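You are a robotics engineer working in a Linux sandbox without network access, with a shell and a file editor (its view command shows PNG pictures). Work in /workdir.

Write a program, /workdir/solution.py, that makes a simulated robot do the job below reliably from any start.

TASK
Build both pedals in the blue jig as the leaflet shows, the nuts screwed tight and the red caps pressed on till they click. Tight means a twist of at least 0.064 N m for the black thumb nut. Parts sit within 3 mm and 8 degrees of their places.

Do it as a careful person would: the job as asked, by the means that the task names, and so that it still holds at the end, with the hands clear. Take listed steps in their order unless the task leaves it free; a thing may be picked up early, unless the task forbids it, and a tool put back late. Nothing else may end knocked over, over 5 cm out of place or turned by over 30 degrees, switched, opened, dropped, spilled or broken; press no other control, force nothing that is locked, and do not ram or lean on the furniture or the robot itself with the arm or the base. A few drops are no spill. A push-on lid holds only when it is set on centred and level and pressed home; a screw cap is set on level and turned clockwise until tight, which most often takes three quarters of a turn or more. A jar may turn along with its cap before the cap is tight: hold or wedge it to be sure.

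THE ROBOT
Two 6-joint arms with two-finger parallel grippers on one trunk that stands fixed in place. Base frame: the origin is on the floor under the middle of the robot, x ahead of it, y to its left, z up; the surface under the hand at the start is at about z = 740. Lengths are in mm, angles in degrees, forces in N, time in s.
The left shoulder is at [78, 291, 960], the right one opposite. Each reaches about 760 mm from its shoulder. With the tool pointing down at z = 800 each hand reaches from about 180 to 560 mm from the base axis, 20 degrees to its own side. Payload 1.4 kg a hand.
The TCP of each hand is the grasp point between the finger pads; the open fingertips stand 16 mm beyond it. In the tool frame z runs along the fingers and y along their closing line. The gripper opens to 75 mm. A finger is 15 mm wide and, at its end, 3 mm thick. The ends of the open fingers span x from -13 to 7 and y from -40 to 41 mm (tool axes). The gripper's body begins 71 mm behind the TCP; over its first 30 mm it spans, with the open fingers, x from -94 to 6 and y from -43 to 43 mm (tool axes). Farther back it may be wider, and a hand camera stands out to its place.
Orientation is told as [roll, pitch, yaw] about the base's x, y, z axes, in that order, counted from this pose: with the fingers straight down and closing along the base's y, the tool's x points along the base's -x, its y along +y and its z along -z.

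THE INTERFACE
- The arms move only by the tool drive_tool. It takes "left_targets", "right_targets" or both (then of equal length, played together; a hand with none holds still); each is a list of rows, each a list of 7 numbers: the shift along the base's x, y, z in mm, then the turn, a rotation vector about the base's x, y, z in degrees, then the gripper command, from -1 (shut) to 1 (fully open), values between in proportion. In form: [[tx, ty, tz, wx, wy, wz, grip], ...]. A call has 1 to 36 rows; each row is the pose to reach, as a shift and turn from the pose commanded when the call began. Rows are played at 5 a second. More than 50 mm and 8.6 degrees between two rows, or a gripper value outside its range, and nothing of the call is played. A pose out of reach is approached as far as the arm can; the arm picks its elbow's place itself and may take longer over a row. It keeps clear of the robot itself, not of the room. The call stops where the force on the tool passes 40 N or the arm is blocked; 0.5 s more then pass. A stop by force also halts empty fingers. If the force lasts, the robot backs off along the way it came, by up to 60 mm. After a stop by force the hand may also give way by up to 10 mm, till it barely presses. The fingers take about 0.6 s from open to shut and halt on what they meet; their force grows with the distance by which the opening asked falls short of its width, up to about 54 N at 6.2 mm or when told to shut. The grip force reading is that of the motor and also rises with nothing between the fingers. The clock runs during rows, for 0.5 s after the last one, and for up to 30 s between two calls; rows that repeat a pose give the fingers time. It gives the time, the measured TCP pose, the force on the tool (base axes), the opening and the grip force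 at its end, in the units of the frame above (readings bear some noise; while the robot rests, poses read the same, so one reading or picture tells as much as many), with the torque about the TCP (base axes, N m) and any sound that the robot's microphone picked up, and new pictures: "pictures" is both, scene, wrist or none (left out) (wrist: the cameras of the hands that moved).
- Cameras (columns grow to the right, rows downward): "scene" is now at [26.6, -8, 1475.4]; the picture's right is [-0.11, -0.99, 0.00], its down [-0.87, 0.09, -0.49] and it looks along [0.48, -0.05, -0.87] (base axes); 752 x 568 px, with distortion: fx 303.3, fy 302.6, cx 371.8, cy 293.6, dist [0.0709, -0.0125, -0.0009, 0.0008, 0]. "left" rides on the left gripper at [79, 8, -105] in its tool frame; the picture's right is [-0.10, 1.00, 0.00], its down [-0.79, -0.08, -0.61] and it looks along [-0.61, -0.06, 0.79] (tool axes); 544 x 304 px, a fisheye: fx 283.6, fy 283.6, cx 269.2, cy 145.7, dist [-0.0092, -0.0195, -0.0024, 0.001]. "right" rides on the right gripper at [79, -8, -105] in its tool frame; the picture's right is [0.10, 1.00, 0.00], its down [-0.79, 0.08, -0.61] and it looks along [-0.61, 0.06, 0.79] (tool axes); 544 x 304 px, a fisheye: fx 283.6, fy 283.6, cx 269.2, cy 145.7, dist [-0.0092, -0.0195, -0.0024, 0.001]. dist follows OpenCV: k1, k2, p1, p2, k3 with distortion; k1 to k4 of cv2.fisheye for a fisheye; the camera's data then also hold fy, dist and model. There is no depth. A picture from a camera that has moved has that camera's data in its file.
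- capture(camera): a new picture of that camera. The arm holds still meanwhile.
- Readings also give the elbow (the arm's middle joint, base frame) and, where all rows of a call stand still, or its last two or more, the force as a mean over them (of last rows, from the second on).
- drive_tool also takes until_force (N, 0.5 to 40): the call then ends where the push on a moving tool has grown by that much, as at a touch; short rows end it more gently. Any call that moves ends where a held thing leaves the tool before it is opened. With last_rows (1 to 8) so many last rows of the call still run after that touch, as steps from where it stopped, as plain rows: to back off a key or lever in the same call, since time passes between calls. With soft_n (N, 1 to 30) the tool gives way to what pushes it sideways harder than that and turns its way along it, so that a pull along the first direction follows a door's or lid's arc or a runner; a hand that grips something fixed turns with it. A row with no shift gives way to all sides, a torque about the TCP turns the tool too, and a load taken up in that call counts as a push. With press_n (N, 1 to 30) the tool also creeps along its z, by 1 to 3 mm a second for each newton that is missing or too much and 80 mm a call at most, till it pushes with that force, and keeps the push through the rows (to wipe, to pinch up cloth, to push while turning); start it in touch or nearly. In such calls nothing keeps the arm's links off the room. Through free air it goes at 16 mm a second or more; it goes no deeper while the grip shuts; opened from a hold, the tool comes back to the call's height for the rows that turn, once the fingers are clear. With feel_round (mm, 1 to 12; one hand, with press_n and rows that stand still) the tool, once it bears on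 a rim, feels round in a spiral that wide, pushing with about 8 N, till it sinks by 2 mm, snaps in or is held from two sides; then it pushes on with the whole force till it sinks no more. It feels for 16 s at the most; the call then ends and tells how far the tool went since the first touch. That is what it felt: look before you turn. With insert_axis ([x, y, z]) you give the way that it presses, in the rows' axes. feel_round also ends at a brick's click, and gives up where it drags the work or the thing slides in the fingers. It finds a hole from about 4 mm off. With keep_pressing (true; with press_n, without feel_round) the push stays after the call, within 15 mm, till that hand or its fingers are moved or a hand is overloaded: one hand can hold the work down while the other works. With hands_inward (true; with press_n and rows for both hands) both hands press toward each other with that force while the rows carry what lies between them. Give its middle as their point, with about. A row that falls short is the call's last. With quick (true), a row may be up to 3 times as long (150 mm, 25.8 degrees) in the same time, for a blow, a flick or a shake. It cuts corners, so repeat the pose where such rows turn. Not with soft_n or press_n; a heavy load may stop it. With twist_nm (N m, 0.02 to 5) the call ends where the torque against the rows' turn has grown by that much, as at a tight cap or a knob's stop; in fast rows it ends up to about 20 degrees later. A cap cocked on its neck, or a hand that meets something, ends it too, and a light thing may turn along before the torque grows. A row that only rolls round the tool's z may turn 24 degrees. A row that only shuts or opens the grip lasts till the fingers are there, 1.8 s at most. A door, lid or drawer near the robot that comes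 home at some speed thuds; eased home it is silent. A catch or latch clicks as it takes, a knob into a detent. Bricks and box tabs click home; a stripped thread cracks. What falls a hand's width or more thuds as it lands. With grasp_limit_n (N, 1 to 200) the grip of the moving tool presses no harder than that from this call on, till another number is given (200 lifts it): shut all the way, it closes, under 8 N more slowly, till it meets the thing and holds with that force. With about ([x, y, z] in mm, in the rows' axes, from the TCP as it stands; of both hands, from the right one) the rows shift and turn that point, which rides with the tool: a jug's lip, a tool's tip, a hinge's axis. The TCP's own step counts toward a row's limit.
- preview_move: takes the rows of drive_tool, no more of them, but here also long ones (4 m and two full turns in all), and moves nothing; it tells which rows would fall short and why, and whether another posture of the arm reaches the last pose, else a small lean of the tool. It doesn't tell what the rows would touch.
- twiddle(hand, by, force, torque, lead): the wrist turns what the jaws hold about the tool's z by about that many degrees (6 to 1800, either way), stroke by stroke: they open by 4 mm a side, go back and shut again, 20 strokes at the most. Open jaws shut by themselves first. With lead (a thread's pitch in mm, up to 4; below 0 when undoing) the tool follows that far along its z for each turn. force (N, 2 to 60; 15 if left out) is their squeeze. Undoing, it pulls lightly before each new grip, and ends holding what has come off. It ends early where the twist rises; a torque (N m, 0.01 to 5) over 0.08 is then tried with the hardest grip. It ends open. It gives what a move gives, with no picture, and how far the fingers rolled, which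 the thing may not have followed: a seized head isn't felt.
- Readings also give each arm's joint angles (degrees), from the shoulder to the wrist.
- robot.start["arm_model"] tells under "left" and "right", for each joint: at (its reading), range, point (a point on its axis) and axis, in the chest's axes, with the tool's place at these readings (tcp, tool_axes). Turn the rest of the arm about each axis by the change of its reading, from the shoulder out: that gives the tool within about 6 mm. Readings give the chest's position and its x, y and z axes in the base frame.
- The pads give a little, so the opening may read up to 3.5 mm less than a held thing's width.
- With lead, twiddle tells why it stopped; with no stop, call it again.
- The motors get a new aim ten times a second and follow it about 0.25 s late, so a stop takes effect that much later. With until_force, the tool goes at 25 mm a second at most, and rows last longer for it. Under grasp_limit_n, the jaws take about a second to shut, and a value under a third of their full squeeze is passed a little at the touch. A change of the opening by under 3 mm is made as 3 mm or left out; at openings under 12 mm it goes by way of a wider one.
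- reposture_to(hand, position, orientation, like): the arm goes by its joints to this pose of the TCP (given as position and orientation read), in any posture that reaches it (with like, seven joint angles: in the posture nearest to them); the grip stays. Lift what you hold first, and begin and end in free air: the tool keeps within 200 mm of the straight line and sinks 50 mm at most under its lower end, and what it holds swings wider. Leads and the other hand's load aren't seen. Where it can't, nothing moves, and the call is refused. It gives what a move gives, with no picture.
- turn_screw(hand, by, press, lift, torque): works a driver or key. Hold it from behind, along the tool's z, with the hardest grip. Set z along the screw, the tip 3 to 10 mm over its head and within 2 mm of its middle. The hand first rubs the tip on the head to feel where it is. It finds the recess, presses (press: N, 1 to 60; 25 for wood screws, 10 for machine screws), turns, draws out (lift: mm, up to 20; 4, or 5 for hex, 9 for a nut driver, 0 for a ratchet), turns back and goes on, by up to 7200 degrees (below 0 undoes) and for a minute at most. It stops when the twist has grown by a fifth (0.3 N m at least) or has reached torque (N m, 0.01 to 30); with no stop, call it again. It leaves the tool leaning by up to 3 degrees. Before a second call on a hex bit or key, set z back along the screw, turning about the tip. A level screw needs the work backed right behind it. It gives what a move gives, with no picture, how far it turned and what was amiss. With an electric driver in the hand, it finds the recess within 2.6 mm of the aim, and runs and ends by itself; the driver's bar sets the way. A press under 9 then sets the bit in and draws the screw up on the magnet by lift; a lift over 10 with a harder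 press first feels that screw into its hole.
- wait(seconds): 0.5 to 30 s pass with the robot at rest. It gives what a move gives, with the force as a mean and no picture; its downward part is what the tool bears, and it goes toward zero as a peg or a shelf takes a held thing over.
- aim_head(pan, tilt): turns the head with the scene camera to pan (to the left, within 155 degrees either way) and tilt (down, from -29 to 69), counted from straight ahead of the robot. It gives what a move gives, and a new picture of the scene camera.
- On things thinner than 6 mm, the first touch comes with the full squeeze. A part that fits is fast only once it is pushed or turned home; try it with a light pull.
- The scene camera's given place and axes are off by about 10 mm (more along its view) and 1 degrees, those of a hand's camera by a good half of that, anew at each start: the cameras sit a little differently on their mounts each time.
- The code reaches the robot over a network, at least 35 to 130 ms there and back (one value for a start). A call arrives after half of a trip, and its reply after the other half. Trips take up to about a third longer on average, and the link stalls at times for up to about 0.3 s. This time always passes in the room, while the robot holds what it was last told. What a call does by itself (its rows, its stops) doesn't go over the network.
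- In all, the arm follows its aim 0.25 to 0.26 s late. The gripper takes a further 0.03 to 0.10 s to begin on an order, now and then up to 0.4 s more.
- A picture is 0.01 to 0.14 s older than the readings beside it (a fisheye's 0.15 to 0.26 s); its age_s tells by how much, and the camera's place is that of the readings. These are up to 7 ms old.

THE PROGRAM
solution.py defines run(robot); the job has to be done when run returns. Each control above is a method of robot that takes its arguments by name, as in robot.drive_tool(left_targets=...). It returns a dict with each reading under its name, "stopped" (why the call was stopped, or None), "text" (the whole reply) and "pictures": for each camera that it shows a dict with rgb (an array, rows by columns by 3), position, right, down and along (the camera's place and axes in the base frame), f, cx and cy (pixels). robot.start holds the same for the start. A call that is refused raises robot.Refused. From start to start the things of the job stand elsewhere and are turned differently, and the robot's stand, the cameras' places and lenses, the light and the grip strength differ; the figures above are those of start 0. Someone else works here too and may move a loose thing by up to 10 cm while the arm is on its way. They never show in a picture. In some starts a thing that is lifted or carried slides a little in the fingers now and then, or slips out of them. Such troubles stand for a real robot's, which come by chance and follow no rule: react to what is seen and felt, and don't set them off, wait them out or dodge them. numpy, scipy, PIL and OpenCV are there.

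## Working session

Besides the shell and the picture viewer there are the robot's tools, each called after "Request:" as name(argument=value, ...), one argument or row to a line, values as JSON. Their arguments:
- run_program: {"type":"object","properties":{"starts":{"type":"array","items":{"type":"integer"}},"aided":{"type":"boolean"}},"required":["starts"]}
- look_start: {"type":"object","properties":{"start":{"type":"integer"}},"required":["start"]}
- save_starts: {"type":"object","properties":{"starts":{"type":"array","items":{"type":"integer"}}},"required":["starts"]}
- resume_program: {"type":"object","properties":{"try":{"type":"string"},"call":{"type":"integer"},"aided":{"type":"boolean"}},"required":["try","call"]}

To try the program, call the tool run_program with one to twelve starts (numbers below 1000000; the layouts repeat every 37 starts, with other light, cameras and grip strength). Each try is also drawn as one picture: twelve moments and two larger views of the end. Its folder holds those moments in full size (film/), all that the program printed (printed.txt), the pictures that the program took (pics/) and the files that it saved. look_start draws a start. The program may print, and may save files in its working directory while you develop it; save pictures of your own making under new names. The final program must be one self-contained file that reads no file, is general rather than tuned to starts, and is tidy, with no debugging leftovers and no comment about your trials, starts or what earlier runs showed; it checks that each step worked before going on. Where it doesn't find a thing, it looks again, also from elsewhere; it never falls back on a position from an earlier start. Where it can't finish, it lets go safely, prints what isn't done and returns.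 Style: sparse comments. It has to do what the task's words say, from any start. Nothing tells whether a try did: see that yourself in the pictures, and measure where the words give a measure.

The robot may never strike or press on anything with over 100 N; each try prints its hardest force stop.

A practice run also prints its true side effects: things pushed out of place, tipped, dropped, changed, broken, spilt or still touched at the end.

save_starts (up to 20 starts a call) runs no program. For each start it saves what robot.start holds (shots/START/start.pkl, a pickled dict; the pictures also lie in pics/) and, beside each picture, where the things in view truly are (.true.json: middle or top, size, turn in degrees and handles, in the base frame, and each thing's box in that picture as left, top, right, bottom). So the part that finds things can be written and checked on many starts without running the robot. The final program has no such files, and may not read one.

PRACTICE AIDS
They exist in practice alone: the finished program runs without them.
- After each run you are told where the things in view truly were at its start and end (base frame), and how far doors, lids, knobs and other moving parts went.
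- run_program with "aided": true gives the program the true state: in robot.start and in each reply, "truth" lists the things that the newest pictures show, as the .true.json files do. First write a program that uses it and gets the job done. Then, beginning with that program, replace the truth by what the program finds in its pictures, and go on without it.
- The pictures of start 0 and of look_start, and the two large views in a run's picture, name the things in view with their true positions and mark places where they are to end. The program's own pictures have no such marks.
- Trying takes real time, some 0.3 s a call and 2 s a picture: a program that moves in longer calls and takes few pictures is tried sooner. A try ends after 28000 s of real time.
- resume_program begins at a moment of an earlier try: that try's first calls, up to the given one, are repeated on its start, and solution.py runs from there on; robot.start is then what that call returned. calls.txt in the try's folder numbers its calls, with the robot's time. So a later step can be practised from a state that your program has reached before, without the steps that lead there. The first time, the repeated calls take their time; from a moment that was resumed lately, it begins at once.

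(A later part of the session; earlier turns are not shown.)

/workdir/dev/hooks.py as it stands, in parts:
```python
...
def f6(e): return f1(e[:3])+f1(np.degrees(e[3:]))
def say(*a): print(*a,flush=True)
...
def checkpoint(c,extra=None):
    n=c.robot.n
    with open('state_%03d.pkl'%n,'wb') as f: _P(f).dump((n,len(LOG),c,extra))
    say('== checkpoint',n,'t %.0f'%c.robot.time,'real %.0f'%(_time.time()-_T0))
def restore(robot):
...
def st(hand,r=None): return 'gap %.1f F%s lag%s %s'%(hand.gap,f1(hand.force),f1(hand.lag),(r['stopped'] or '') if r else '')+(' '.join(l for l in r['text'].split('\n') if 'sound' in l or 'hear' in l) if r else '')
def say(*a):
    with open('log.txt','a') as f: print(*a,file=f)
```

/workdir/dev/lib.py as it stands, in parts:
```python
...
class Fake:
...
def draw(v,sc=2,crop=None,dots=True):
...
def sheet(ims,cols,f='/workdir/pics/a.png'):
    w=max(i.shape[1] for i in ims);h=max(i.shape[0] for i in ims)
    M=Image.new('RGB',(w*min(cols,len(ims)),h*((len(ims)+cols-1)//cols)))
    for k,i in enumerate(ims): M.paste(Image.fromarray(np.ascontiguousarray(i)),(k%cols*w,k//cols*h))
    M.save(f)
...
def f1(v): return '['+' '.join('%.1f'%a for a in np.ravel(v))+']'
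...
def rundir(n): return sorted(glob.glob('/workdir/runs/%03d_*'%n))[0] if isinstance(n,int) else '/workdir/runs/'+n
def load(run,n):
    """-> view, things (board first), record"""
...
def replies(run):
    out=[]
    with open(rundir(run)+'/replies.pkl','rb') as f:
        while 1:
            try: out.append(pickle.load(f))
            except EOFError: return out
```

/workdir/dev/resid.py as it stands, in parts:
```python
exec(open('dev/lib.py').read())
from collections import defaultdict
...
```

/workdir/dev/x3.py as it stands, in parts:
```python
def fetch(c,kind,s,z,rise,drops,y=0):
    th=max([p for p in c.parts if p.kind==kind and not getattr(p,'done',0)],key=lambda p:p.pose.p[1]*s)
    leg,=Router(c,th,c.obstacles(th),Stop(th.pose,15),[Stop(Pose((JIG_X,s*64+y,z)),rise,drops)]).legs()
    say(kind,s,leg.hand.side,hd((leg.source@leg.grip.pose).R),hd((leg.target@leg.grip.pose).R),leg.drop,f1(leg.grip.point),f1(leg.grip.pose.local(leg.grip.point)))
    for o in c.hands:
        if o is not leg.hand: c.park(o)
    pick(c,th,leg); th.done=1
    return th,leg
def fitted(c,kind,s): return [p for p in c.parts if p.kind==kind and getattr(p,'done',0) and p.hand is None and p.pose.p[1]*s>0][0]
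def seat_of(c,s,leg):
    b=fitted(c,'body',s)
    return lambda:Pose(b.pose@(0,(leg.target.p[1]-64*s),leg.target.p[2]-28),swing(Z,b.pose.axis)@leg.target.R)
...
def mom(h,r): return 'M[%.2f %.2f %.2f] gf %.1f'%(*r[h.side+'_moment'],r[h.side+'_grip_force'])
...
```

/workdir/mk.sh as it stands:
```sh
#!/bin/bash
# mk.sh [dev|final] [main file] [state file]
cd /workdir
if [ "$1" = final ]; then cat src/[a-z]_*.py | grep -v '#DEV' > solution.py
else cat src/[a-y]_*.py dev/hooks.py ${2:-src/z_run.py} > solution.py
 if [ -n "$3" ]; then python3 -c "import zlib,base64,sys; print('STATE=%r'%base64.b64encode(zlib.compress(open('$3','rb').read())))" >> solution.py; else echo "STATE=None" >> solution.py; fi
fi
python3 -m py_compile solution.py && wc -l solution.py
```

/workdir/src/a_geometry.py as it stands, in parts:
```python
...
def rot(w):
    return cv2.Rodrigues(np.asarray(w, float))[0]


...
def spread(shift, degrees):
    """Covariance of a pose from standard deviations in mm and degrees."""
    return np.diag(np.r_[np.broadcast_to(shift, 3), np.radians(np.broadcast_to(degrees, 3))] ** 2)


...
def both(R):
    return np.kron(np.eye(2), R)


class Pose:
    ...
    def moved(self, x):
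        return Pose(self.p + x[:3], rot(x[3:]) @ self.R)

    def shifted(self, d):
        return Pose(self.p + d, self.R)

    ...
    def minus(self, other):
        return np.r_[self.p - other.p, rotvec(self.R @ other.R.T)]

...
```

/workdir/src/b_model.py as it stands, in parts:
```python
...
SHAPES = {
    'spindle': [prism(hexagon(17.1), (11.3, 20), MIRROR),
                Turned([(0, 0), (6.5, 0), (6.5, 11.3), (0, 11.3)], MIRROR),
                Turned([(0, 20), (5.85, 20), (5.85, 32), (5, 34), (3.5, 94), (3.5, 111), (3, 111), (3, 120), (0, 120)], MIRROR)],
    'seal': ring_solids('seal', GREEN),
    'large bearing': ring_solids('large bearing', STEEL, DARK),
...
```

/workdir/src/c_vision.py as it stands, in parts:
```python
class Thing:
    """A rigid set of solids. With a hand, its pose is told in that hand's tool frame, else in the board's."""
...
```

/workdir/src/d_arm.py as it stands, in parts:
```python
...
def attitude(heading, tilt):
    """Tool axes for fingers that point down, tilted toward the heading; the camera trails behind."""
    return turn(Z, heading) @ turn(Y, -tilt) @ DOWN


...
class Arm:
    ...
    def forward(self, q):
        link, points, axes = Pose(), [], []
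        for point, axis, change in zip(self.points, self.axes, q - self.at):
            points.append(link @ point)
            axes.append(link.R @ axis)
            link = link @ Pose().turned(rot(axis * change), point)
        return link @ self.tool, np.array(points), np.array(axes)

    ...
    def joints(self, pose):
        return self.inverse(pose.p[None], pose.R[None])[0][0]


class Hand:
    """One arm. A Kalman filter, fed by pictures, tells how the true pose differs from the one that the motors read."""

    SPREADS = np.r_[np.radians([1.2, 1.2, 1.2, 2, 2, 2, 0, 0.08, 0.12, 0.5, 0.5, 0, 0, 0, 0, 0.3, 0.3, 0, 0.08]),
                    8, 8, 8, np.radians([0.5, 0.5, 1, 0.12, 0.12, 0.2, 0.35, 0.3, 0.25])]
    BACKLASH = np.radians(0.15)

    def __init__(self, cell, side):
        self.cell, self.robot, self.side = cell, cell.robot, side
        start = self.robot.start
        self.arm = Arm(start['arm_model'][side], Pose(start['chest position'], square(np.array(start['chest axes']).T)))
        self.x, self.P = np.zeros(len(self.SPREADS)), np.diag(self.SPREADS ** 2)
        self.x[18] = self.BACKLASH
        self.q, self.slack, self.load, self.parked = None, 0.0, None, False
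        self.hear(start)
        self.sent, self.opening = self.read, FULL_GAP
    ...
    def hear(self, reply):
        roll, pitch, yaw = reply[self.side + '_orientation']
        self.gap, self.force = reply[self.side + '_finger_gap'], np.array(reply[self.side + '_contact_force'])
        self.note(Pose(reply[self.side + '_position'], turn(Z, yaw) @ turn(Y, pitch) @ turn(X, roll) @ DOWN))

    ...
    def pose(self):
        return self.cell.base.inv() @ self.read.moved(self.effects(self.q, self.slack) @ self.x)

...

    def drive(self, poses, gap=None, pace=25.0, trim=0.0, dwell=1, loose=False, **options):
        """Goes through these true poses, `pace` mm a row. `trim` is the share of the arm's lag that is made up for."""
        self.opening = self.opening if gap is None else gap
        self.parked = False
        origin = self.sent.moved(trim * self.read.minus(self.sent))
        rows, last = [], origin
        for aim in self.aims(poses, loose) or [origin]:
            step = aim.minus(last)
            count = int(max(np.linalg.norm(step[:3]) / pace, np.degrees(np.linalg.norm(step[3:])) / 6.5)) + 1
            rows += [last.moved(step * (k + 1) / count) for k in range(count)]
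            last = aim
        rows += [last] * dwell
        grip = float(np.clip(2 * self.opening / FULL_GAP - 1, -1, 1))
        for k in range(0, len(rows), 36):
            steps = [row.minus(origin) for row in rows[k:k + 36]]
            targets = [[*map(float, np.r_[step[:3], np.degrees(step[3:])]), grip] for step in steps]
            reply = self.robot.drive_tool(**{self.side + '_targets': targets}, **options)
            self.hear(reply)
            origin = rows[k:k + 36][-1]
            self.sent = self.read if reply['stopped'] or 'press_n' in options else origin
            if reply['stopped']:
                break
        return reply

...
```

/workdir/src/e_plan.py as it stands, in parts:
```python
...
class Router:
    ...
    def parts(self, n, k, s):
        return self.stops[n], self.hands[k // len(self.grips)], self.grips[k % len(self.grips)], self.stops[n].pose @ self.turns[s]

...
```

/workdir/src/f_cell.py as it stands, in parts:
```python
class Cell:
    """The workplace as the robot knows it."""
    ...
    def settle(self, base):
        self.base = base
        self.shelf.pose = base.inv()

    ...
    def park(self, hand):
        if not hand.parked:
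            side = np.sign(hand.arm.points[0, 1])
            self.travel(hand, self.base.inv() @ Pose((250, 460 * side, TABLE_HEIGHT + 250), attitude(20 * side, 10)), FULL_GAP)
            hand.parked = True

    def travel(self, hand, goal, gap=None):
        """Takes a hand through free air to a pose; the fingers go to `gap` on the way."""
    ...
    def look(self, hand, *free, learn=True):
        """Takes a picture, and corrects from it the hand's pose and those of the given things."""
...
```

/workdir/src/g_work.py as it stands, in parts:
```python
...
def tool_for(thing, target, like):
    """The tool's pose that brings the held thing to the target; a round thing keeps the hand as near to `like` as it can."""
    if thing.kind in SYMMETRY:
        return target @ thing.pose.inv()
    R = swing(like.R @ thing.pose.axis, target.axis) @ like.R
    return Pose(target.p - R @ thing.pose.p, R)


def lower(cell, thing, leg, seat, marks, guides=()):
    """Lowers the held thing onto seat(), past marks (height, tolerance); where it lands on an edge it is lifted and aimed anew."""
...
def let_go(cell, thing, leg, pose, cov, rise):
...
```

Request:
resume_program(
  try="014_start0",
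  call=290,
  aided=true,
)

```text
start 0: the program ran to its end; ended at 735 s after 104 calls; force stops 0; side effects: none; picture: runs/015_start0/film.png
truly, at the start (base frame, mm): pedal spindle middle [435.0, 255.0, 814.0], turned -90.0 degrees; green shaft seal middle [332.0, 130.0, 764.0], turned -90.0 degrees; large pedal bearing middle [332.0, 20.0, 765.0], turned -90.0 degrees; pedal body middle [512.0, 190.0, 796.0], turned -90.0 degrees; small pedal bearing middle [332.0, 185.0, 765.0], turned -90.0 degrees; brass bush middle [332.0, 75.0, 766.0], turned -90.0 degrees; amber reflector middle [420.0, 140.0, 782.0], turned -90.0 degrees; amber reflector middle [420.0, 195.0, 782.0], turned -90.0 degrees; pedal spindle middle [435.0, -305.0, 814.0], turned -90.0 degrees; green shaft seal middle [332.0, -180.0, 764.0], turned -90.0 degrees; large pedal bearing middle [332.0, -70.0, 765.0], turned -90.0 degrees; pedal body middle [380.0, -207.0, 792.0], turned -99.0 degrees; small pedal bearing middle [332.0, -235.0, 765.0], turned -90.0 degrees; brass bush middle [332.0, -125.0, 766.0], turned -90.0 degrees; amber reflector middle [420.0, -190.0, 782.0], turned -90.0 degrees; amber reflector middle [420.0, -245.0, 782.0], turned -90.0 degrees
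truly, at the end (base frame, mm): pedal spindle middle [482.0, 39.0, 816.0], turned -150.0 degrees; green shaft seal middle [482.0, 39.0, 778.0], turned 176.0 degrees; pedal body middle [482.0, 39.0, 820.0], turned -90.0 degrees; small pedal bearing middle [482.0, 39.0, 863.0], turned -105.0 degrees; brass bush middle [332.0, 75.0, 766.0], turned -90.0 degrees; amber reflector middle [420.0, 140.0, 782.0], turned -90.0 degrees; amber reflector middle [420.0, 195.0, 782.0], turned -90.0 degrees; green shaft seal middle [482.0, -89.0, 778.0], turned -42.0 degrees; pedal body middle [482.0, -88.0, 820.0], turned -89.0 degrees; small pedal bearing middle [482.0, -88.0, 857.0], turned -69.0 degrees; brass bush middle [482.0, -88.0, 864.0], turned -69.0 degrees; amber reflector middle [420.0, -190.0, 782.0], turned -90.0 degrees; amber reflector middle [420.0, -245.0, 782.0], turned -90.0 degrees; black thumb nut middle [332.0, 240.0, 767.0], turned -90.0 degrees; red dust cap middle [497.0, 275.0, 766.0], turned -19.0 degrees; black thumb nut middle [482.0, -88.0, 874.0], turned -64.0 degrees
```

```bash
cd /workdir && cut -c1-260 runs/015_start0/log.txt | grep -v '^  #'
```

```text
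stroke to (-55, 15) [-0.5 -0.8 0.6] gap 15.8 F[3.2 1.3 3.6] lag[-0.6 -0.2 0.6]  M[-0.02 -0.04 0.02] gf 17.6 t 427
time: 427.0
left_position: [244.7, 472.6, 986.4]
left_orientation: [3.0, -11.2, 16.6]
left_contact_force: [0.0, -0.1, -0.1]
left_moment: [-0.01, 0.02, 0.03]
left_finger_gap: 74.9
left_grip_force: 0.0
left_joint angles: [-40.2, -6.0, 0.0, 108.0, 66.5, 88.4, -23.1]
left_elbow: [54.0, 295.1, 1223.1]
right_position: [481.0, -92.2, 885.8]
right_orientation: [-3.8, -13.8, -51.1]
right_contact_force: [3.2, 1.3, 3.6]
right_moment: [-0.02, -0.04, 0.02]
right_finger_gap: 15.8
right_grip_force: 17.6
right_joint angles: [26.2, 52.7, 0.0, 48.4, 79.6, 104.3, 77.9]
right_elbow: [265.9, -198.1, 1120.0]
right joints allow a turn about the tool's z of: [30.0, -30.0]
chest position: [-0.1, -0.1, 960.0]
chest axes: [[1.0, 0.0, 0.0], [0.0, 1.0, 0.0], [0.0, 0.0, 1.0]]
head pan, tilt: [-6.3, 60.8]
nut [150.2 -63.9 121.1] miss [1.6 0.5 0.5]
shut 15 0.08 gap 15.6 F[-2.2 -1.2 0.7] lag[0.6 0.4 0.1]  M[0.00 -0.03 0.01] gf 11.6
stroke to (-55, 15) [0.3 -0.5 -0.2] gap 15.6 F[-3.9 -2.4 -0.1] lag[0.1 0.2 -0.2]  M[0.01 0.00 0.06] gf 12.3 t 444
nut [150.1 -63.9 120.8] miss [0.7 0.6 0.3]
shut 15 0.08 gap 15.6 F[-0.3 0.4 1.1] lag[0.4 0.2 -0.1]  M[0.03 -0.05 0.02] gf 13.8
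stroke to (-55, 15) [0.1 -0.6 -0.2] gap 15.6 F[1.1 0.2 1.1] lag[-0.2 0.2 -0.2]  M[0.01 0.01 0.04] gf 14.1 t 460
nut [150.1 -63.9 120.3] miss [0.8 0.6 0.9]
shut 15 0.08 gap 15.6 F[-0.3 -0.4 -0.6] lag[0.4 0.3 -0.1]  M[0.03 0.00 0.01] gf 12.9
stroke to (-55, 15) [-0.6 -1.0 -0.4] gap 15.6 F[3.4 1.5 1.2] lag[-0.9 -0.2 -0.5]  M[0.00 0.06 0.04] gf 13.1 t 476
nut [150.1 -64.0 120.0] miss [0.6 -0.3 -0.9]
shut 15 0.08 gap 15.6 F[1.4 1.1 -0.7] lag[0.1 -0.4 -1.8]  M[-0.03 0.03 0.00] gf 13.9
stroke to (-55, 15) [-0.3 -0.3 -1.1] gap 15.6 F[-7.8 -5.2 0.6] lag[-0.6 0.4 -1.0]  M[0.05 0.02 0.04] gf 14.0 t 492
nut [150.2 -63.8 119.5] miss [0.7 1.1 0.7]
shut 15 0.08 gap 15.8 F[-5.2 -3.1 0.3] lag[0.9 0.7 -0.1]  M[0.02 -0.04 -0.01] gf 9.5
stroke to (-55, 15) [0.6 -0.5 -0.6] gap 15.8 F[-4.1 -2.7 -0.2] lag[0.3 0.3 -0.5]  M[0.02 0.00 0.01] gf 9.9 t 509
nut [150.2 -63.9 118.9] miss [-0.2 0.6 0.5]
shut 15 0.08 gap 15.6 F[2.6 0.7 2.5] lag[-0.0 0.4 0.5]  M[0.01 -0.05 0.02] gf 11.7
stroke to (-55, 15) [0.4 -0.2 0.6] gap 15.6 F[5.3 2.0 1.7] lag[0.1 0.4 0.6]  M[-0.01 0.03 0.08] gf 12.0 t 525
nut [150.3 -64.0 118.7] miss [0.7 0.4 1.1]
shut 15 0.08 gap 15.8 F[3.2 2.1 0.5] lag[-0.1 -0.6 -0.7]  M[-0.04 0.03 0.01] gf 13.4
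stroke to (-55, 15) [-0.1 -0.8 -0.6] gap 15.8 F[2.7 1.8 -0.4] lag[-0.4 -0.2 -0.7]  M[0.04 0.02 0.06] gf 14.3 t 541
nut [150.2 -63.9 118.3] miss [-0.1 0.4 0.4]
shut 15 0.08 gap 15.6 F[4.2 2.2 3.8] lag[-0.0 -0.2 0.1]  M[-0.01 -0.02 0.04] gf 12.6
stroke to (-55, 15) [0.0 -0.6 0.0] gap 15.6 F[-1.5 -1.2 -0.4] lag[-0.2 -0.0 0.1]  M[0.00 -0.02 0.01] gf 12.3 t 558
nut [150.2 -63.9 117.8] miss [0.5 0.3 0.6]
shut 15 0.08 gap 15.8 F[-3.3 -2.3 -0.1] lag[-0.0 0.3 -1.3]  M[-0.01 0.00 0.01] gf 14.0
stroke to (-55, 15) [0.7 -0.9 -1.5] gap 15.8 F[-0.6 -1.6 0.4] lag[0.5 -0.3 -1.5]  M[-0.01 0.00 0.04] gf 13.9 t 574
nut [150.2 -63.9 117.4] miss [0.3 1.5 1.1]
shut 15 0.08 gap 15.6 F[-3.0 -1.3 0.6] lag[-0.4 0.5 -0.9]  M[0.01 0.00 0.00] gf 13.0
stroke to (-55, 15) [0.5 -1.2 -1.0] gap 15.6 F[-3.8 -2.0 0.2] lag[0.2 -0.6 -1.0]  M[-0.02 0.02 0.06] gf 13.3 t 590
nut [150.2 -63.9 117.0] miss [1.2 0.9 0.7]
shut 15 0.08 gap 15.6 F[-2.8 -1.4 0.0] lag[0.4 0.9 -1.0]  M[0.02 0.04 0.03] gf 13.6
stroke to (-55, 15) [-0.3 -0.5 -1.1] gap 15.6 F[-1.9 -0.9 0.5] lag[-0.5 0.1 -1.1]  M[-0.04 -0.01 0.00] gf 13.8 t 607
nut [150.3 -63.9 116.8] miss [-0.1 0.8 1.0]
shut 15 0.08 gap 15.6 F[-3.9 -1.7 0.1] lag[-0.3 -0.2 -0.5]  M[0.02 -0.03 -0.03] gf 13.3
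stroke to (-55, 15) [0.2 -0.3 -0.9] gap 15.6 F[-6.6 -3.6 -0.4] lag[-0.1 0.4 -0.9]  M[-0.02 0.01 0.06] gf 12.6 t 623
nut [150.3 -63.8 116.1] miss [0.4 0.3 1.1]
shut 15 0.08 gap 15.6 F[-3.0 -1.8 -0.4] lag[0.6 -0.3 -0.7]  M[0.01 0.03 0.02] gf 12.2
stroke to (-55, 15) [0.4 -0.8 -0.8] gap 15.6 F[-4.3 -1.8 0.1] lag[0.1 -0.2 -0.7]  M[0.03 0.02 0.04] gf 12.8 t 640
nut [150.2 -64.0 115.8] miss [0.7 1.3 0.8]
shut 15 0.08 gap 15.8 F[-3.9 -1.3 0.0] lag[0.3 0.1 -0.2]  M[0.01 0.00 0.01] gf 13.9
stroke to (41, 15) [0.4 0.4 -0.5] gap 15.6 F[0.6 -0.1 2.0] lag[0.0 0.0 0.0] stopped in row 11 (right hand): the torque grew by the amount asked; the commanded pose is now the measured one M[0.00 -0.06 -0.03] gf 11.3 t 654
== checkpoint 361 t 654 real 570
nut [150.3 -63.8 115.5] miss [0.2 -0.4 -0.2]
shut 15 0.08 gap 15.6 F[-2.8 0.3 -0.1] lag[0.0 -0.4 -0.0]  M[0.01 -0.02 -0.02] gf 13.4
stroke to (95, 15) [-0.4 -0.3 0.8] gap 15.6 F[-4.6 -1.7 1.1] lag[0.0 0.0 0.0] stopped in row 3 (right hand): the torque grew by the amount asked; the commanded pose is now the measured one M[0.01 -0.01 -0.08] gf 13.4 t 661
nut [150.3 -64.0 115.6] miss [0.6 -0.2 0.8]
shut 15 0.12 gap 15.6 F[-2.5 -1.7 -0.1] lag[0.3 -0.4 0.7]  M[0.00 0.00 -0.01] gf 13.3
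stroke to (89, 15) [-0.4 0.2 0.8] gap 15.6 F[-2.2 0.4 -0.3] lag[0.0 0.0 0.0] stopped in row 3 (right hand): the torque grew by the amount asked; the commanded pose is now the measured one M[0.02 -0.03 -0.01] gf 13.0 t 667
nut [150.3 -64.0 115.7] miss [0.8 -1.3 1.0]
shut 15 0.3 gap 15.6 F[-2.5 -1.7 -0.7] lag[-0.4 -0.6 -0.3]  M[0.01 0.03 -0.01] gf 12.2
stroke to (-54, 15) [-0.4 -0.7 0.5] gap 15.6 F[3.2 0.2 1.1] lag[-0.6 -0.0 0.5]  M[0.01 0.03 0.08] gf 12.0 t 679
nut [150.2 -63.9 115.6] miss [0.4 0.2 0.6]
shut 30 0.3 gap 15.6 F[-3.7 -1.2 0.5] lag[0.3 0.0 0.5]  M[-0.02 -0.03 -0.02] gf 26.8
stroke to (-54, 15) [0.3 -1.4 0.4] gap 15.4 F[-0.2 1.3 -0.3] lag[0.0 -0.8 0.4]  M[-0.03 -0.01 0.16] gf 32.6 t 699
nut [150.1 -63.9 115.7] miss [1.1 -0.3 1.4]
shut 200 0.5 gap 15.4 F[2.1 1.4 2.7] lag[1.3 -1.0 0.9]  M[0.01 0.00 0.00] gf 53.7
stroke to (-54, 15) [0.2 -0.3 0.5] gap 15.1 F[-8.9 -4.2 -0.2] lag[0.1 0.3 0.7]  M[0.01 -0.03 0.24] gf 54.0 t 717
nut [150.1 -63.9 116.2] miss [0.3 -0.5 -0.7]
shut 200 1.5 gap 15.4 F[-2.5 -1.5 0.5] lag[-0.2 -0.2 -0.7]  M[-0.02 0.01 0.04] gf 54.2
stroke to (-54, 15) [-0.3 -0.7 -0.1] gap 15.1 F[-4.0 -2.3 -0.3] lag[-0.6 -0.1 -0.2]  M[0.09 0.00 0.26] gf 53.8 t 733
== checkpoint 394 t 735 real 732
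```

```bash
cd /workdir && export OMP_NUM_THREADS=1 && cat > t1.py <<'EOF'
exec(open('dev/lib.py').read())
c=Cell(Fake(0)); c.settle(Pose((332,-25,752)))
# stiffness from run 013 presses
R=replies(13); h=c.hands[0]
sent=None
for n,name,k,r in R:
    if name!='drive_tool' or 'left_targets' not in k: continue
    h.hear(r)
    print(n,f1(k['left_targets'][-1][:3]),f1(h.read.p),f1(h.force),f1(r['left_moment']),f1(np.degrees(h.q)))
EOF
python3 t1.py; grep -n "press\|miss" runs/013_start0/log.txt | head; python3 - <<'EOF'
import pickle
o=open('/workdir/runs/015_start0/replies.pkl','rb')
import collections
ks=collections.Counter()
while 1:
    try: n,name,k,r=pickle.load(o)
    except EOFError: break
    ks.update(r.keys())
print(ks)
EOF
```

```text
244 [246.4 -438.9 -78.3] [489.9 33.0 910.9] [-3.5 2.3 -0.7] [0.0 0.0 -0.0] [32.5 47.5 53.2 59.6 91.6 -1.3]
246 [-6.9 0.1 -8.7] [482.7 34.7 898.9] [3.8 -1.2 -0.1] [-0.0 0.0 -0.0] [32.8 46.6 57.3 57.5 91.9 -0.7]
248 [-0.2 -1.8 0.5] [482.8 33.5 899.6] [2.0 -1.2 -0.2] [0.0 0.0 -0.0] [33.0 46.6 57.2 57.4 92.1 -0.7]
250 [0.2 -0.8 0.1] [483.8 31.8 900.9] [-2.7 3.1 -1.3] [0.0 0.1 0.0] [33.1 46.8 56.7 57.4 92.0 -0.7]
252 [0.5 0.7 -11.3] [486.9 30.9 894.9] [3.4 -0.3 9.4] [-0.1 0.1 0.0] [33.0 46.4 58.8 54.7 92.1 -0.7]
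253 [-0.1 0.2 -4.0] [488.0 30.7 894.1] [2.0 -0.7 11.6] [-0.1 0.1 0.0] [32.9 46.3 59.3 53.9 92.2 -0.6]
254 [-0.0 0.1 -3.0] [488.2 30.1 893.5] [1.4 0.1 15.9] [-0.1 0.2 0.0] [33.0 46.0 59.9 53.2 92.1 -0.7]
255 [-0.0 0.1 -3.0] [489.2 30.3 892.9] [0.0 0.1 19.9] [-0.1 0.2 -0.1] [32.9 45.8 60.6 52.4 92.2 -0.7]
256 [-0.0 0.3 23.0] [485.0 32.7 901.3] [-3.8 2.1 -0.9] [-0.0 -0.1 0.0] [32.9 46.8 56.5 57.4 92.1 -0.8]
4:    miss -2.1 1.4 -1.1 [0.1 0.6 -0.1] gap 7.9 F[3.8 -1.2 -0.1] lag[-1.6 0.7 -1.0] 
6:    miss -1.6 0.9 -0.4 [0.1 0.3 -0.2] gap 7.9 F[2.0 -1.2 -0.2] lag[-0.9 1.1 -0.5] 
8:    miss 0.1 -0.1 1.2 [-0.0 0.1 -0.2] gap 7.9 F[-2.7 3.1 -1.3] lag[0.1 -0.1 0.9] 
9:press 2 gap 7.9 F[3.4 -0.3 9.4] lag[2.7 -1.7 6.2] 
10:press -2 gap 7.9 F[2.0 -0.7 11.6] lag[3.9 -2.1 9.4] 
11:press -5 gap 7.9 F[1.4 0.1 15.9] lag[4.2 -2.8 11.8] 
12:press -8 gap 7.9 F[0.0 0.1 19.9] lag[5.2 -2.7 14.2] 
Counter({'stopped': 104, 'text': 104, 'truth': 104, 'time': 83, 'left_position': 83, 'left_orientation': 83, 'left_contact_force': 83, 'left_moment': 83, 'left_finger_gap': 83, 'left_grip_force': 83, 'left_joint angles': 83, 'left_elbow': 83, 'right_position': 83, 'right_orientation': 83, 'right_contact_force': 83, 'right_moment': 83, 'right_finger_gap': 83, 'right_grip_force': 83, 'right_joint angles': 83, 'right_elbow': 83, "right joints allow a turn about the tool's z of": 83, 'chest position': 83, 'chest axes': 83, 'head pan, tilt': 83, 'left_mean force': 41, 'right_mean force': 41, 'taken': 21, 'stopped in row 3 (right hand)': 2, 'stopped in row 11 (right hand)': 1})
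```

```bash
cd /workdir && export OMP_NUM_THREADS=1 && cat > t1.py <<'EOF'
exec(open('dev/lib.py').read())
c=Cell(Fake(0)); c.settle(Pose((332,-25,752)))
R=replies(13); h=c.hands[0]
lags={250:(.1,-.1,.9),252:(2.7,-1.7,6.2),253:(3.9,-2.1,9.4),254:(4.2,-2.8,11.8),255:(5.2,-2.7,14.2)}
for n,name,k,r in R:
    if n not in lags: continue
    h.hear(r)
    if n==250: R0=h.read.R
    else: t=k['left_targets'][-1]; R0=rot(np.radians(t[3:6]))@R0
    qc=h.arm.joints(Pose(h.read.p-lags[n],R0))
    tool,points,axes=h.arm.forward(h.q)
    J=np.vstack([np.cross(axes,tool.p-points).T/1000,axes.T])
    tau=J.T@np.r_[h.force,r['left_moment']]
    dq=h.q-qc
    print(n,np.degrees(dq),tau,tau/dq, r.get('left_mean force'))
print(h.arm.points, np.linalg.norm(h.arm.tool.p-h.arm.points[3]))
EOF
python3 t1.py
```

```text
250 [ 0.    0.04 -0.28  0.24  0.    0.  ] [-0.59  0.93  1.39  1.07  0.18 -0.05] [-9853.85  1179.94  -280.86   256.29  9192.44  -835.07] None
252 [ 0.02 -0.39 -0.55 -0.07  0.07  0.04] [-0.8  -4.69 -3.44 -1.05  0.19 -0.03] [-3003.74   680.01   356.05   806.02   154.96   -46.34] [3.4, -1.61, 9.52]
253 [-0.03 -0.65 -0.75 -0.07  0.07  0.09] [-0.24 -5.69 -3.85 -0.91  0.05 -0.01] [540.1  499.68 292.85 726.46  37.15  -3.31] [2.39, -0.96, 12.8]
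254 [ 0.02 -0.92 -0.77 -0.11  0.03  0.03] [-0.42 -7.72 -4.9  -0.89  0.09 -0.01] [-1581.07   480.81   362.74   476.68   156.51   -19.17] [1.06, -0.17, 15.95]
255 [-0.03 -1.26 -0.65 -0.31  0.1  -0.02] [ 0.02 -9.56 -5.79 -0.78 -0.01 -0.05] [-32.32 434.42 513.6  141.89  -5.48 160.26] [0.34, 0.06, 19.3]
[[  59.78  299.92  919.1 ]
 [  77.78  291.33  960.  ]
 [ 103.99  278.84 1222.4 ]
 [ 330.93  170.83 1243.2 ]
 [ 366.64  153.85 1169.3 ]
 [ 330.83  170.63 1133.9 ]] 244.17209095226264
```

```bash
cd /workdir && python3 - <<'EOF'
import re
s=open('src/d_arm.py').read()
s=s.replace('''    BACKLASH = np.radians(0.15)
''','''    BACKLASH = np.radians(0.15)
    STIFFNESS = np.array([450, 450, 370, 150, 150, 150]) * 1000.0  # N mm per radian
''')
s=s.replace('''    def drive(self, poses, gap=None''','''    def pressing(self, pose, force):
        """The pose to ask for so that the soft arm, held up at this pose, presses straight down with that force."""
        tool, points, axes = self.arm.forward(self.arm.joints(self.cell.base @ pose))
        J = both(self.cell.base.R.T) @ np.vstack([np.cross(axes, tool.p - points).T, axes.T])
        return pose.moved(-force * J @ (J[2] / self.STIFFNESS))

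    def drive(self, poses, gap=None''')
open('src/d_arm.py','w').write(s)
EOF
cat > dev/x3b.py <<'EOF'
def run(robot):
    c,(th,leg)=restore(robot); L,R=c.hands
    body=fitted(c,'body',-1)
    c.park(R)
    cap=Thing('cap',SHAPES['cap'],Pose((165,300,0)),spread((2,2,.3),1)); c.parts.append(cap)
    for hd_,t,z in((0,10,45),(-50,35,25),(50,35,25)):
        c.travel(L,Pose((165,300,28+z),attitude(hd_,t)),60); c.look(L,cap); say('cap',f1(cap.pose.p),cap.found)
    th,leg=fetch(c,'cap',-1,104,28,(0,))
    h=leg.hand
    seat=seat_of(c,-1,leg); lower(c,th,leg,seat,[(28,.8),(9,.5),(5,0)],[body])
    checkpoint(c,(th,leg))
    for z in (3,1):
        r=h.drive([tool_for(th,seat().shifted(Z*z),h.pose)],pace=1,dwell=2,loose=True); v=c.look(h,th,learn=False); say(z,f1((v.pose@th.pose).p),st(h,r))
    at=tool_for(th,seat(),h.pose)
    for F in (4,8,12,16,20,25,30):
        r=h.drive([h.pressing(at,F)],pace=1.5,dwell=2,loose=True); v=c.look(h,th,learn=False); say('F',F,f1((v.pose@th.pose).p),f6(v.pose.minus(at)),st(h,r),mom(h,r))
        if 'click' in r['text']: break
    h.drive([at],pace=4)
    let_go(c,th,leg,seat(),spread((.3,.3,2),1),35); c.look(h,th); say('lies',f1(th.pose.p),th.found)
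    checkpoint(c)
    for y in (36.9,-36.9):
        th,leg=fetch(c,'reflector',-1,34,62,np.arange(0,20,2.),y); h=leg.hand
        seat=seat_of(c,-1,leg)
        try: lower(c,th,leg,seat,[(65,.3),(55,0),(30,0),(max(leg.drop,8),0)],[body])
        except Trouble as e: say(e); return
        let_go(c,th,leg,seat(),spread((.3,.3,5),1),35); c.look(h,th); say('lies',f1(th.pose.p),th.found)
        checkpoint(c)
EOF
cat dev/x2.py dev/x3b.py > dev/x3.py; ./mk.sh dev dev/x3.py runs/015_start0/state_394.pkl
```

```text
1379 solution.py
```

Request:
resume_program(
  try="015_start0",
  call=394,
  aided=true,
)

```text
start 0: the program ran to its end; ended at 864 s after 89 calls; force stops 0; side effects: none; picture: runs/016_start0/film.png
truly, at the start (base frame, mm): pedal spindle middle [435.0, 255.0, 814.0], turned -90.0 degrees; green shaft seal middle [332.0, 130.0, 764.0], turned -90.0 degrees; large pedal bearing middle [332.0, 20.0, 765.0], turned -90.0 degrees; pedal body middle [512.0, 190.0, 796.0], turned -90.0 degrees; small pedal bearing middle [332.0, 185.0, 765.0], turned -90.0 degrees; brass bush middle [332.0, 75.0, 766.0], turned -90.0 degrees; amber reflector middle [420.0, 140.0, 782.0], turned -90.0 degrees; amber reflector middle [420.0, 195.0, 782.0], turned -90.0 degrees; pedal spindle middle [435.0, -305.0, 814.0], turned -90.0 degrees; green shaft seal middle [332.0, -180.0, 764.0], turned -90.0 degrees; large pedal bearing middle [332.0, -70.0, 765.0], turned -90.0 degrees; pedal body middle [380.0, -207.0, 792.0], turned -99.0 degrees; small pedal bearing middle [332.0, -235.0, 765.0], turned -90.0 degrees; brass bush middle [332.0, -125.0, 766.0], turned -90.0 degrees; amber reflector middle [420.0, -190.0, 782.0], turned -90.0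 degrees; amber reflector middle [420.0, -245.0, 782.0], turned -90.0 degrees
truly, at the end (base frame, mm): pedal spindle middle [482.0, 39.0, 816.0], turned -150.0 degrees; pedal body middle [482.0, 39.0, 820.0], turned -90.0 degrees; small pedal bearing middle [482.0, 39.0, 863.0], turned -105.0 degrees; brass bush middle [332.0, 75.0, 766.0], turned -90.0 degrees; amber reflector middle [420.0, 140.0, 782.0], turned -90.0 degrees; amber reflector middle [420.0, 195.0, 782.0], turned -90.0 degrees; green shaft seal middle [482.0, -89.0, 778.0], turned -40.0 degrees; pedal body middle [482.0, -89.0, 820.0], turned -90.0 degrees; amber reflector middle [482.0, -126.0, 824.0], turned -91.0 degrees; amber reflector middle [482.0, -52.0, 824.0], turned -90.0 degrees; black thumb nut middle [332.0, 240.0, 767.0], turned -90.0 degrees; red dust cap middle [482.0, -89.0, 870.0], turned -65.0 degrees; red dust cap middle [255.0, -285.0, 753.0], turned -92.0 degrees; pedal jig middle [482.0, -25.0, 773.0], turned -90.0 degrees; pedal parts board middle [420.0, -25.0, 755.0], turned -90.0 degrees; new bearing middle [538.0, 463.0, 762.0], turned -90.0 degrees
```

```bash
cd /workdir && cut -c1-200 runs/016_start0/log.txt | grep -v '^  #'
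```

```text
cap [164.5 299.6 -0.3] 0.6860211907743402
cap [163.7 301.1 -0.3] 0.5059092141046608
cap [164.2 299.7 -0.5] 0.7522310380244297
cap -1 left (0, 35) (-45, 35) 0 [0.0 0.0 15.0] [0.3 0.0 5.0]
    miss -0.5 -0.6 0.1 [0.0 -0.7 -0.3] gap 35.3 F[-0.8 0.0 2.1] lag[-0.4 0.3 0.4] 
  shut gap 25.0 F[-0.1 -1.1 -0.3] lag[-0.1 0.0 -0.4] 
    miss 0.9 1.9 -5.5 [1.5 1.1 0.0] gap 25.0 F[1.7 -2.6 0.4] lag[-1.2 0.5 -2.6] 
    miss -0.5 1.9 -2.3 [0.2 0.1 0.1] gap 25.0 F[7.7 -5.6 -0.2] lag[-0.3 0.5 -1.1] 
    miss 0.2 0.6 0.9 [-0.1 -0.4 -0.2] gap 25.0 F[-1.4 0.4 -1.6] lag[0.2 0.0 0.1] 
  to 9 at 10.3 [0.3 0.3] gap 25.0 F[-0.7 0.7 0.3] lag[1.0 0.5 1.1] 
    miss 0.1 0.4 1.8 [0.3 -0.0 -0.2] gap 25.0 F[-0.7 0.7 0.3] lag[1.0 0.5 1.1] 
  to 5 at 6.8 [0.7 0.3] gap 25.0 F[-0.2 1.5 1.2] lag[1.1 0.2 1.8] 
== checkpoint 419 t 777 real 1009
3 [150.1 -62.8 107.6] gap 25.0 F[1.5 -2.1 1.6] lag[0.8 0.1 1.3] 
1 [150.1 -63.3 107.5] gap 25.0 F[-3.3 2.5 1.1] lag[0.7 -0.3 2.8] 
F 4 [151.8 -65.3 107.9] [1.7 -1.8 3.8][-1.0 -0.7 -0.0] gap 25.0 F[0.0 0.3 5.4] lag[3.3 -4.2 7.1]  M[0.00 0.06 0.00] gf 22.0
F 8 [152.4 -66.4 107.7] [2.5 -2.8 3.6][-1.5 -0.9 -0.2] gap 25.0 F[-3.6 3.2 6.0] lag[5.5 -6.4 10.7]  M[-0.01 0.05 -0.04] gf 21.8
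F 12 [153.1 -67.9 107.8] [3.2 -4.3 3.6][-1.5 -0.7 -0.3] gap 25.0 F[-4.2 2.5 8.7] lag[6.2 -9.5 14.3]  M[-0.02 0.08 -0.01] gf 21.9
F 16 [153.4 -69.8 107.1] [3.6 -6.2 2.8][-2.1 -1.0 -0.4] gap 25.0 F[-4.1 4.3 11.3] lag[8.9 -11.1 17.7]  M[-0.07 0.13 -0.01] gf 21.9
F 20 [153.2 -66.7 100.8] [3.3 -2.8 -3.5][-2.3 -1.1 -0.2] gap 25.0 F[-4.0 3.3 11.9] lag[10.0 -11.6 18.6] heard: snap M[0.09 0.15 -0.03] gf 21.9
F 25 [154.4 -68.3 103.7] [4.5 -4.7 -0.5][-1.7 -1.3 -0.4] gap 24.7 F[-1.7 1.3 16.9] lag[12.4 -14.0 22.9]  M[0.10 0.18 -0.01] gf 21.4
F 30 [155.6 -69.1 103.4] [5.7 -5.5 -0.8][-1.9 -1.2 -0.5] gap 24.7 F[-5.1 4.7 19.2] lag[15.6 -15.7 27.5]  M[0.08 0.13 0.01] gf 21.0
  open gap 34.8 F[3.1 -3.5 -0.1] lag[0.7 -2.3 0.1] 
lies [149.9 -63.4 102.9] 0.47748484487875104
== checkpoint 441 t 800 real 1173
reflector -1 right (0, 15) (0, 15) 18.0 [0.0 0.0 53.0] [0.3 0.0 8.0]
    miss -1.4 -0.8 1.1 [0.3 0.1 -0.7] gap 16.1 F[0.1 0.0 0.4] lag[-0.7 0.1 1.5] 
  shut gap 6.0 F[1.6 0.0 0.3] lag[-0.2 -0.1 -0.0] 
    miss -1.2 2.3 -1.8 [-0.6 -0.8 0.5] gap 6.0 F[3.7 0.9 0.7] lag[-0.7 -0.0 -0.9] 
    miss -0.6 1.4 1.2 [-0.5 0.1 -0.3] gap 6.0 F[-2.9 -0.5 -0.7] lag[-0.3 0.2 0.7] 
    miss -0.0 0.1 -0.4 [-0.1 0.1 0.3] gap 6.0 F[1.4 1.6 0.7] lag[-0.0 -0.0 -0.0] 
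  to 55 at 54.6 [0.9 0.2] gap 6.0 F[0.6 1.6 0.0] lag[0.5 0.3 -0.5] 
  to 30 at 30.5 [0.9 0.1] gap 6.0 F[0.4 0.4 1.3] lag[0.7 0.1 0.4] 
  to 18 at 19.5 [0.4 0.2] gap 6.0 F[0.8 0.9 0.8] lag[0.4 -0.1 1.4] 
  open gap 16.1 F[1.3 0.4 -0.4] lag[0.1 -0.0 1.0] 
lies [150.0 -27.0 35.6] 0.6571957871333862
== checkpoint 464 t 839 real 1280
reflector -1 right (0, 15) (0, 15) 18.0 [0.0 0.0 53.0] [0.3 0.0 8.0]
    miss -0.6 -0.8 1.0 [0.3 0.1 -0.5] gap 16.1 F[-0.8 -0.7 1.5] lag[0.7 -1.0 1.1] 
  shut gap 6.0 F[-2.5 0.0 -0.3] lag[1.5 -0.7 1.2] 
    miss -0.5 -0.9 -0.2 [0.4 -1.3 -0.3] gap 6.0 F[1.5 0.2 1.0] lag[-1.1 -0.8 -0.3] 
    miss -0.4 -0.2 0.1 [0.0 -0.0 2.4] gap 6.0 F[1.8 0.6 -0.1] lag[-0.4 -0.5 0.1] 
  to 55 at 56.3 [0.5 -0.3] gap 6.0 F[0.6 -0.3 1.5] lag[0.8 -0.5 1.4] 
  to 30 at 31.8 [0.5 -0.6] gap 6.0 F[-0.1 -0.4 2.4] lag[0.9 -0.4 1.8] 
  to 18 at 20.4 [0.8 -0.7] gap 6.0 F[-0.7 -0.6 0.9] lag[1.2 -0.8 2.4] 
  open gap 16.1 F[0.0 0.1 0.2] lag[-0.2 -0.8 -0.4] 
lies [149.4 -100.8 34.1] 0.9609216285501863
== checkpoint 483 t 864 real 1360
```

```bash
cd /workdir && export OMP_NUM_THREADS=1 && grep '^  #' runs/016_start0/log.txt | tail -32 | cut -c1-170 | awk 'NR%3==0' ; cat > t1.py <<'EOF'
exec(open('dev/lib.py').read())
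L=sorted(int(f[-7:-4]) for f in glob.glob(rundir(16)+'/look_*.pkl'))
print(L[0],L[-1])
ims=[]
for n in (L[-1],L[-2],L[-8],L[1]):
    v,T,r=load(16,n)
    ims.append(draw(v,1.6,dots=False))
sheet(ims,2)
EOF
python3 t1.py; ls runs/016_start0/film
```

```text
  #148 l 316 0.97 e[-0.1 0.1 -0.7][-0.0 0.1 -0.0] | cap 67 0.32 d[-0.4 -0.1 0.2][0.2 -0.9 -0.3]
  #151 l 453 0.90 e[0.6 0.4 0.6][-0.2 -0.1 -0.0] | cap 67 0.22 d[0.0 -0.0 0.0][-0.1 -0.1 0.1] | body 156 0.65 d[0.0 -0.0 -0.0][0.1 0.0 -0.0]
  #154 l 552 0.91 e[-0.0 1.1 -0.4][-0.2 -0.1 0.1] | cap 68 0.32 d[-0.1 0.0 0.1][0.0 -0.3 -0.1]
  #157 l 535 0.86 e[0.8 0.8 2.4][-0.4 -0.2 -0.1] | cap 58 0.19 d[0.0 -0.0 -0.1][-0.0 0.2 0.1]
  #160 l 567 0.89 e[1.2 1.2 4.0][-0.6 -0.4 0.0] | cap 48 0.13 d[0.2 0.1 -0.0][-0.1 0.3 0.2]
  #163 r 880 0.84 e[-0.1 1.6 1.0][-0.0 -0.1 0.2] | reflector 46 0.91 d[-0.1 0.5 -0.0][0.2 -0.1 0.2]
  #166 r 818 0.84 e[0.2 -0.0 -1.1][-0.0 0.0 -0.0] | reflector 44 0.68 d[0.1 0.0 -0.0][-0.5 0.2 -0.9]
  #169 r 922 0.87 e[-0.6 0.1 -0.4][-0.0 -0.1 -0.0] | reflector 48 0.88 d[-0.0 0.2 0.0][-0.4 -0.0 -0.7] | body 237 0.54 d[-0.0 0.2 0.0][0.1 -0.0 -0.0]
  #172 r 893 0.85 e[-0.6 -0.1 0.3][-0.0 0.1 0.1] | reflector 49 0.57 d[0.1 -0.0 0.0][-0.3 0.2 0.1]
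  #175 r 823 0.85 e[0.2 0.4 0.3][-0.0 -0.1 -0.2] | reflector 59 0.83 d[-1.5 0.3 0.3][-0.1 -1.6 0.3] | body 210 0.61 d[-0.1 0.1 0.0][-0.3 -0.2 -0.8]
142 177
00_419s.png
01_444s.png
02_467s.png
03_525s.png
04_558s.png
05_590s.png
06_623s.png
07_658s.png
08_699s.png
09_780s.png
10_825s.png
11_864s.png
```

View /workdir/pics/a.png

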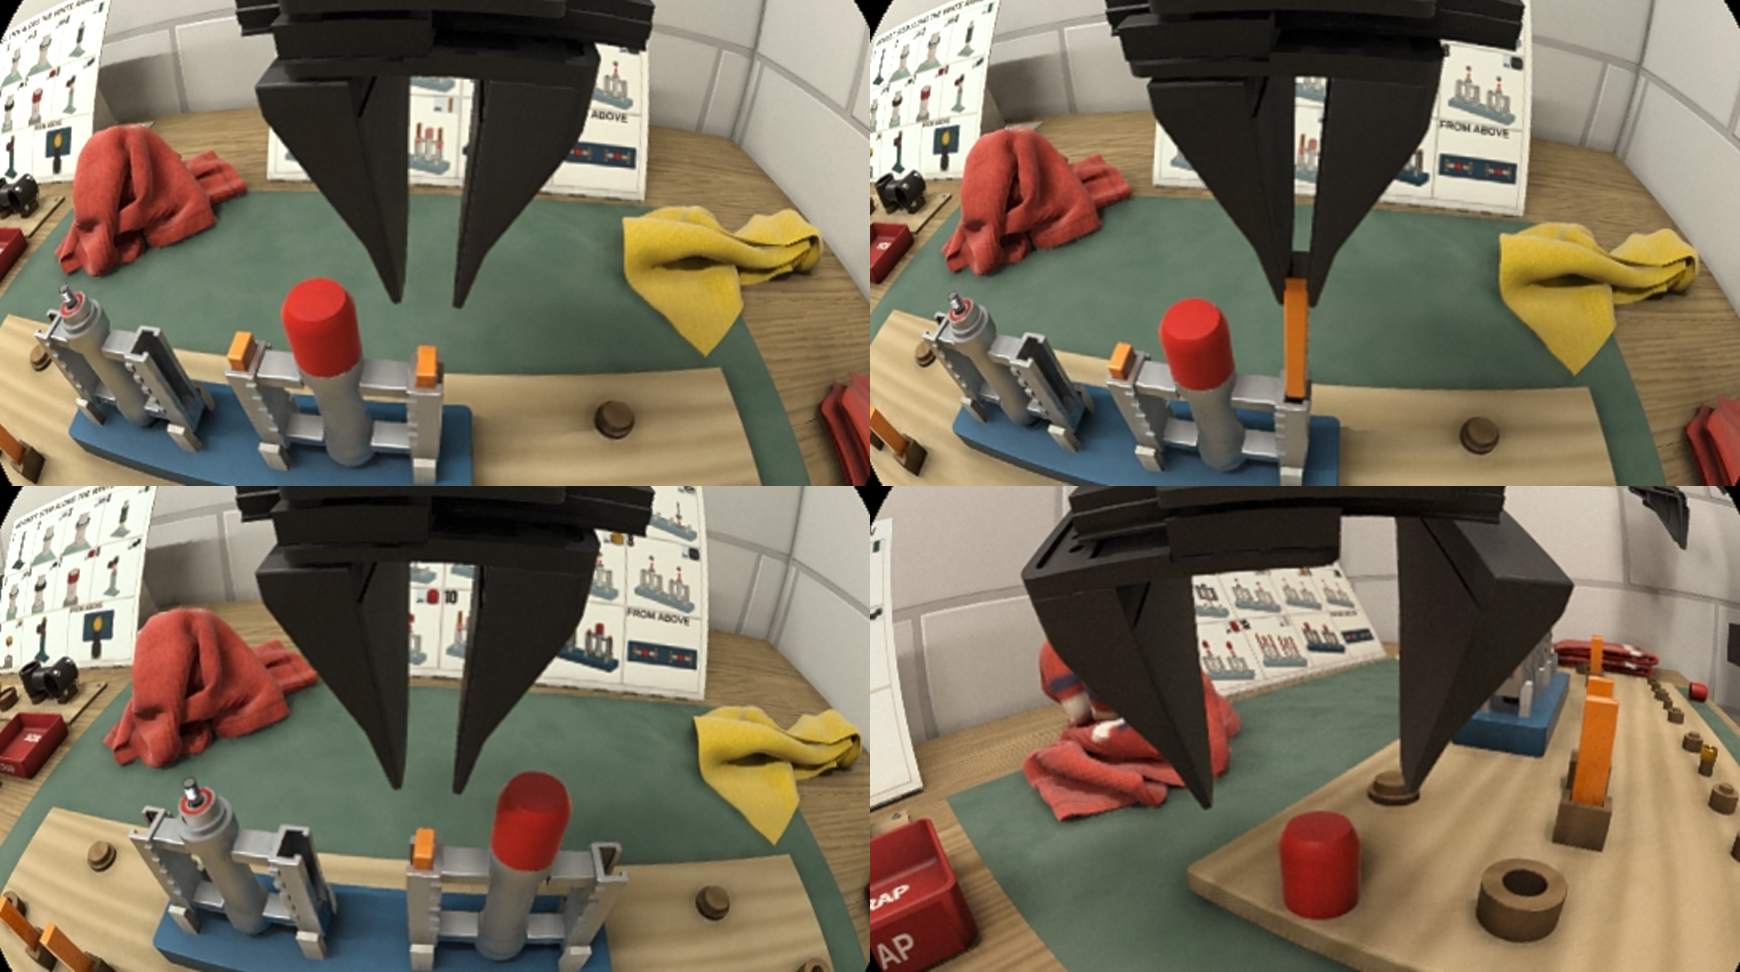

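View /workdir/runs/016_start0/film.png

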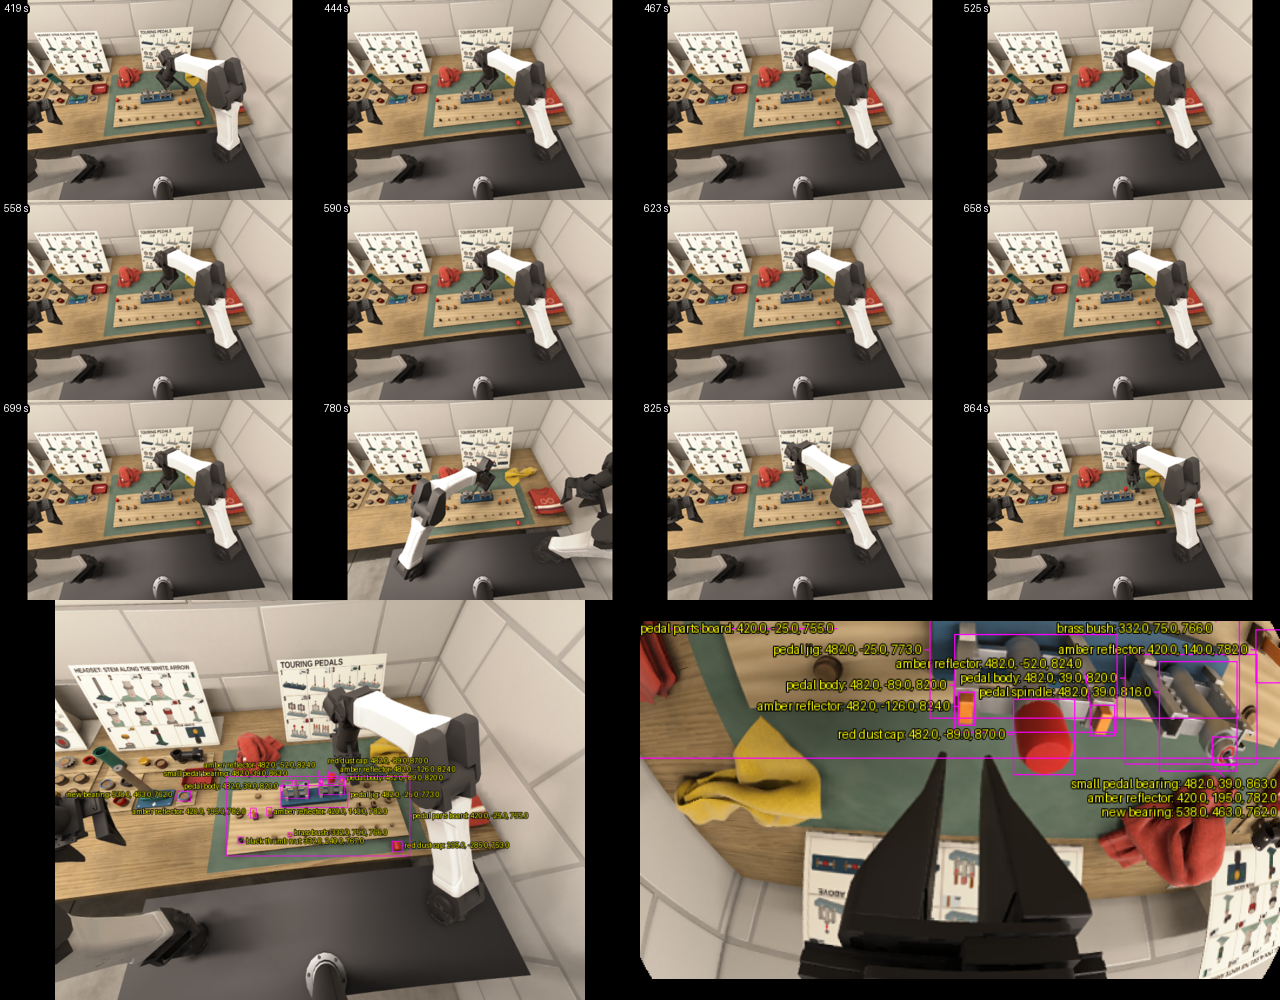

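```bash
cd /workdir && ls pics runs/002_start1 runs/002_start1/pics runs/004_start0 runs/004_start0/pics | head -80
```

```text
pics:
a.png
b.png
board0.png
bodies.png
leaf0.png

runs/002_start1:
pics

runs/002_start1/pics:
000_left.json
000_left.png
000_right.json
000_right.png
000_scene.json
000_scene.png

runs/004_start0:
calls.txt
film
film.png
pics
printed.txt
snap_001_clear.pkl
snap_002_jig930.pkl
snap_003_jig900.pkl
snap_004_jig840.pkl
snap_005_leaf1.pkl
snap_006_leaf2.pkl
snap_007_leaf3.pkl
snap_008_rings1.pkl
snap_009_rings2.pkl
snap_010_rings3.pkl
snap_011_spindle.pkl
snap_012_body.pkl
solution.py

runs/004_start0/pics:
000_left.json
000_left.png
000_right.json
000_right.png
000_scene.json
000_scene.png
006_scene.json
006_scene.png
009_left.json
009_left.png
013_left.json
013_left.png
016_left.json
016_left.png
021_left.json
021_left.png
024_left.json
024_left.png
027_left.json
027_left.png
033_left.json
033_left.png
037_left.json
037_left.png
040_left.json
040_left.png
045_left.json
045_left.png
049_left.json
049_left.png
```

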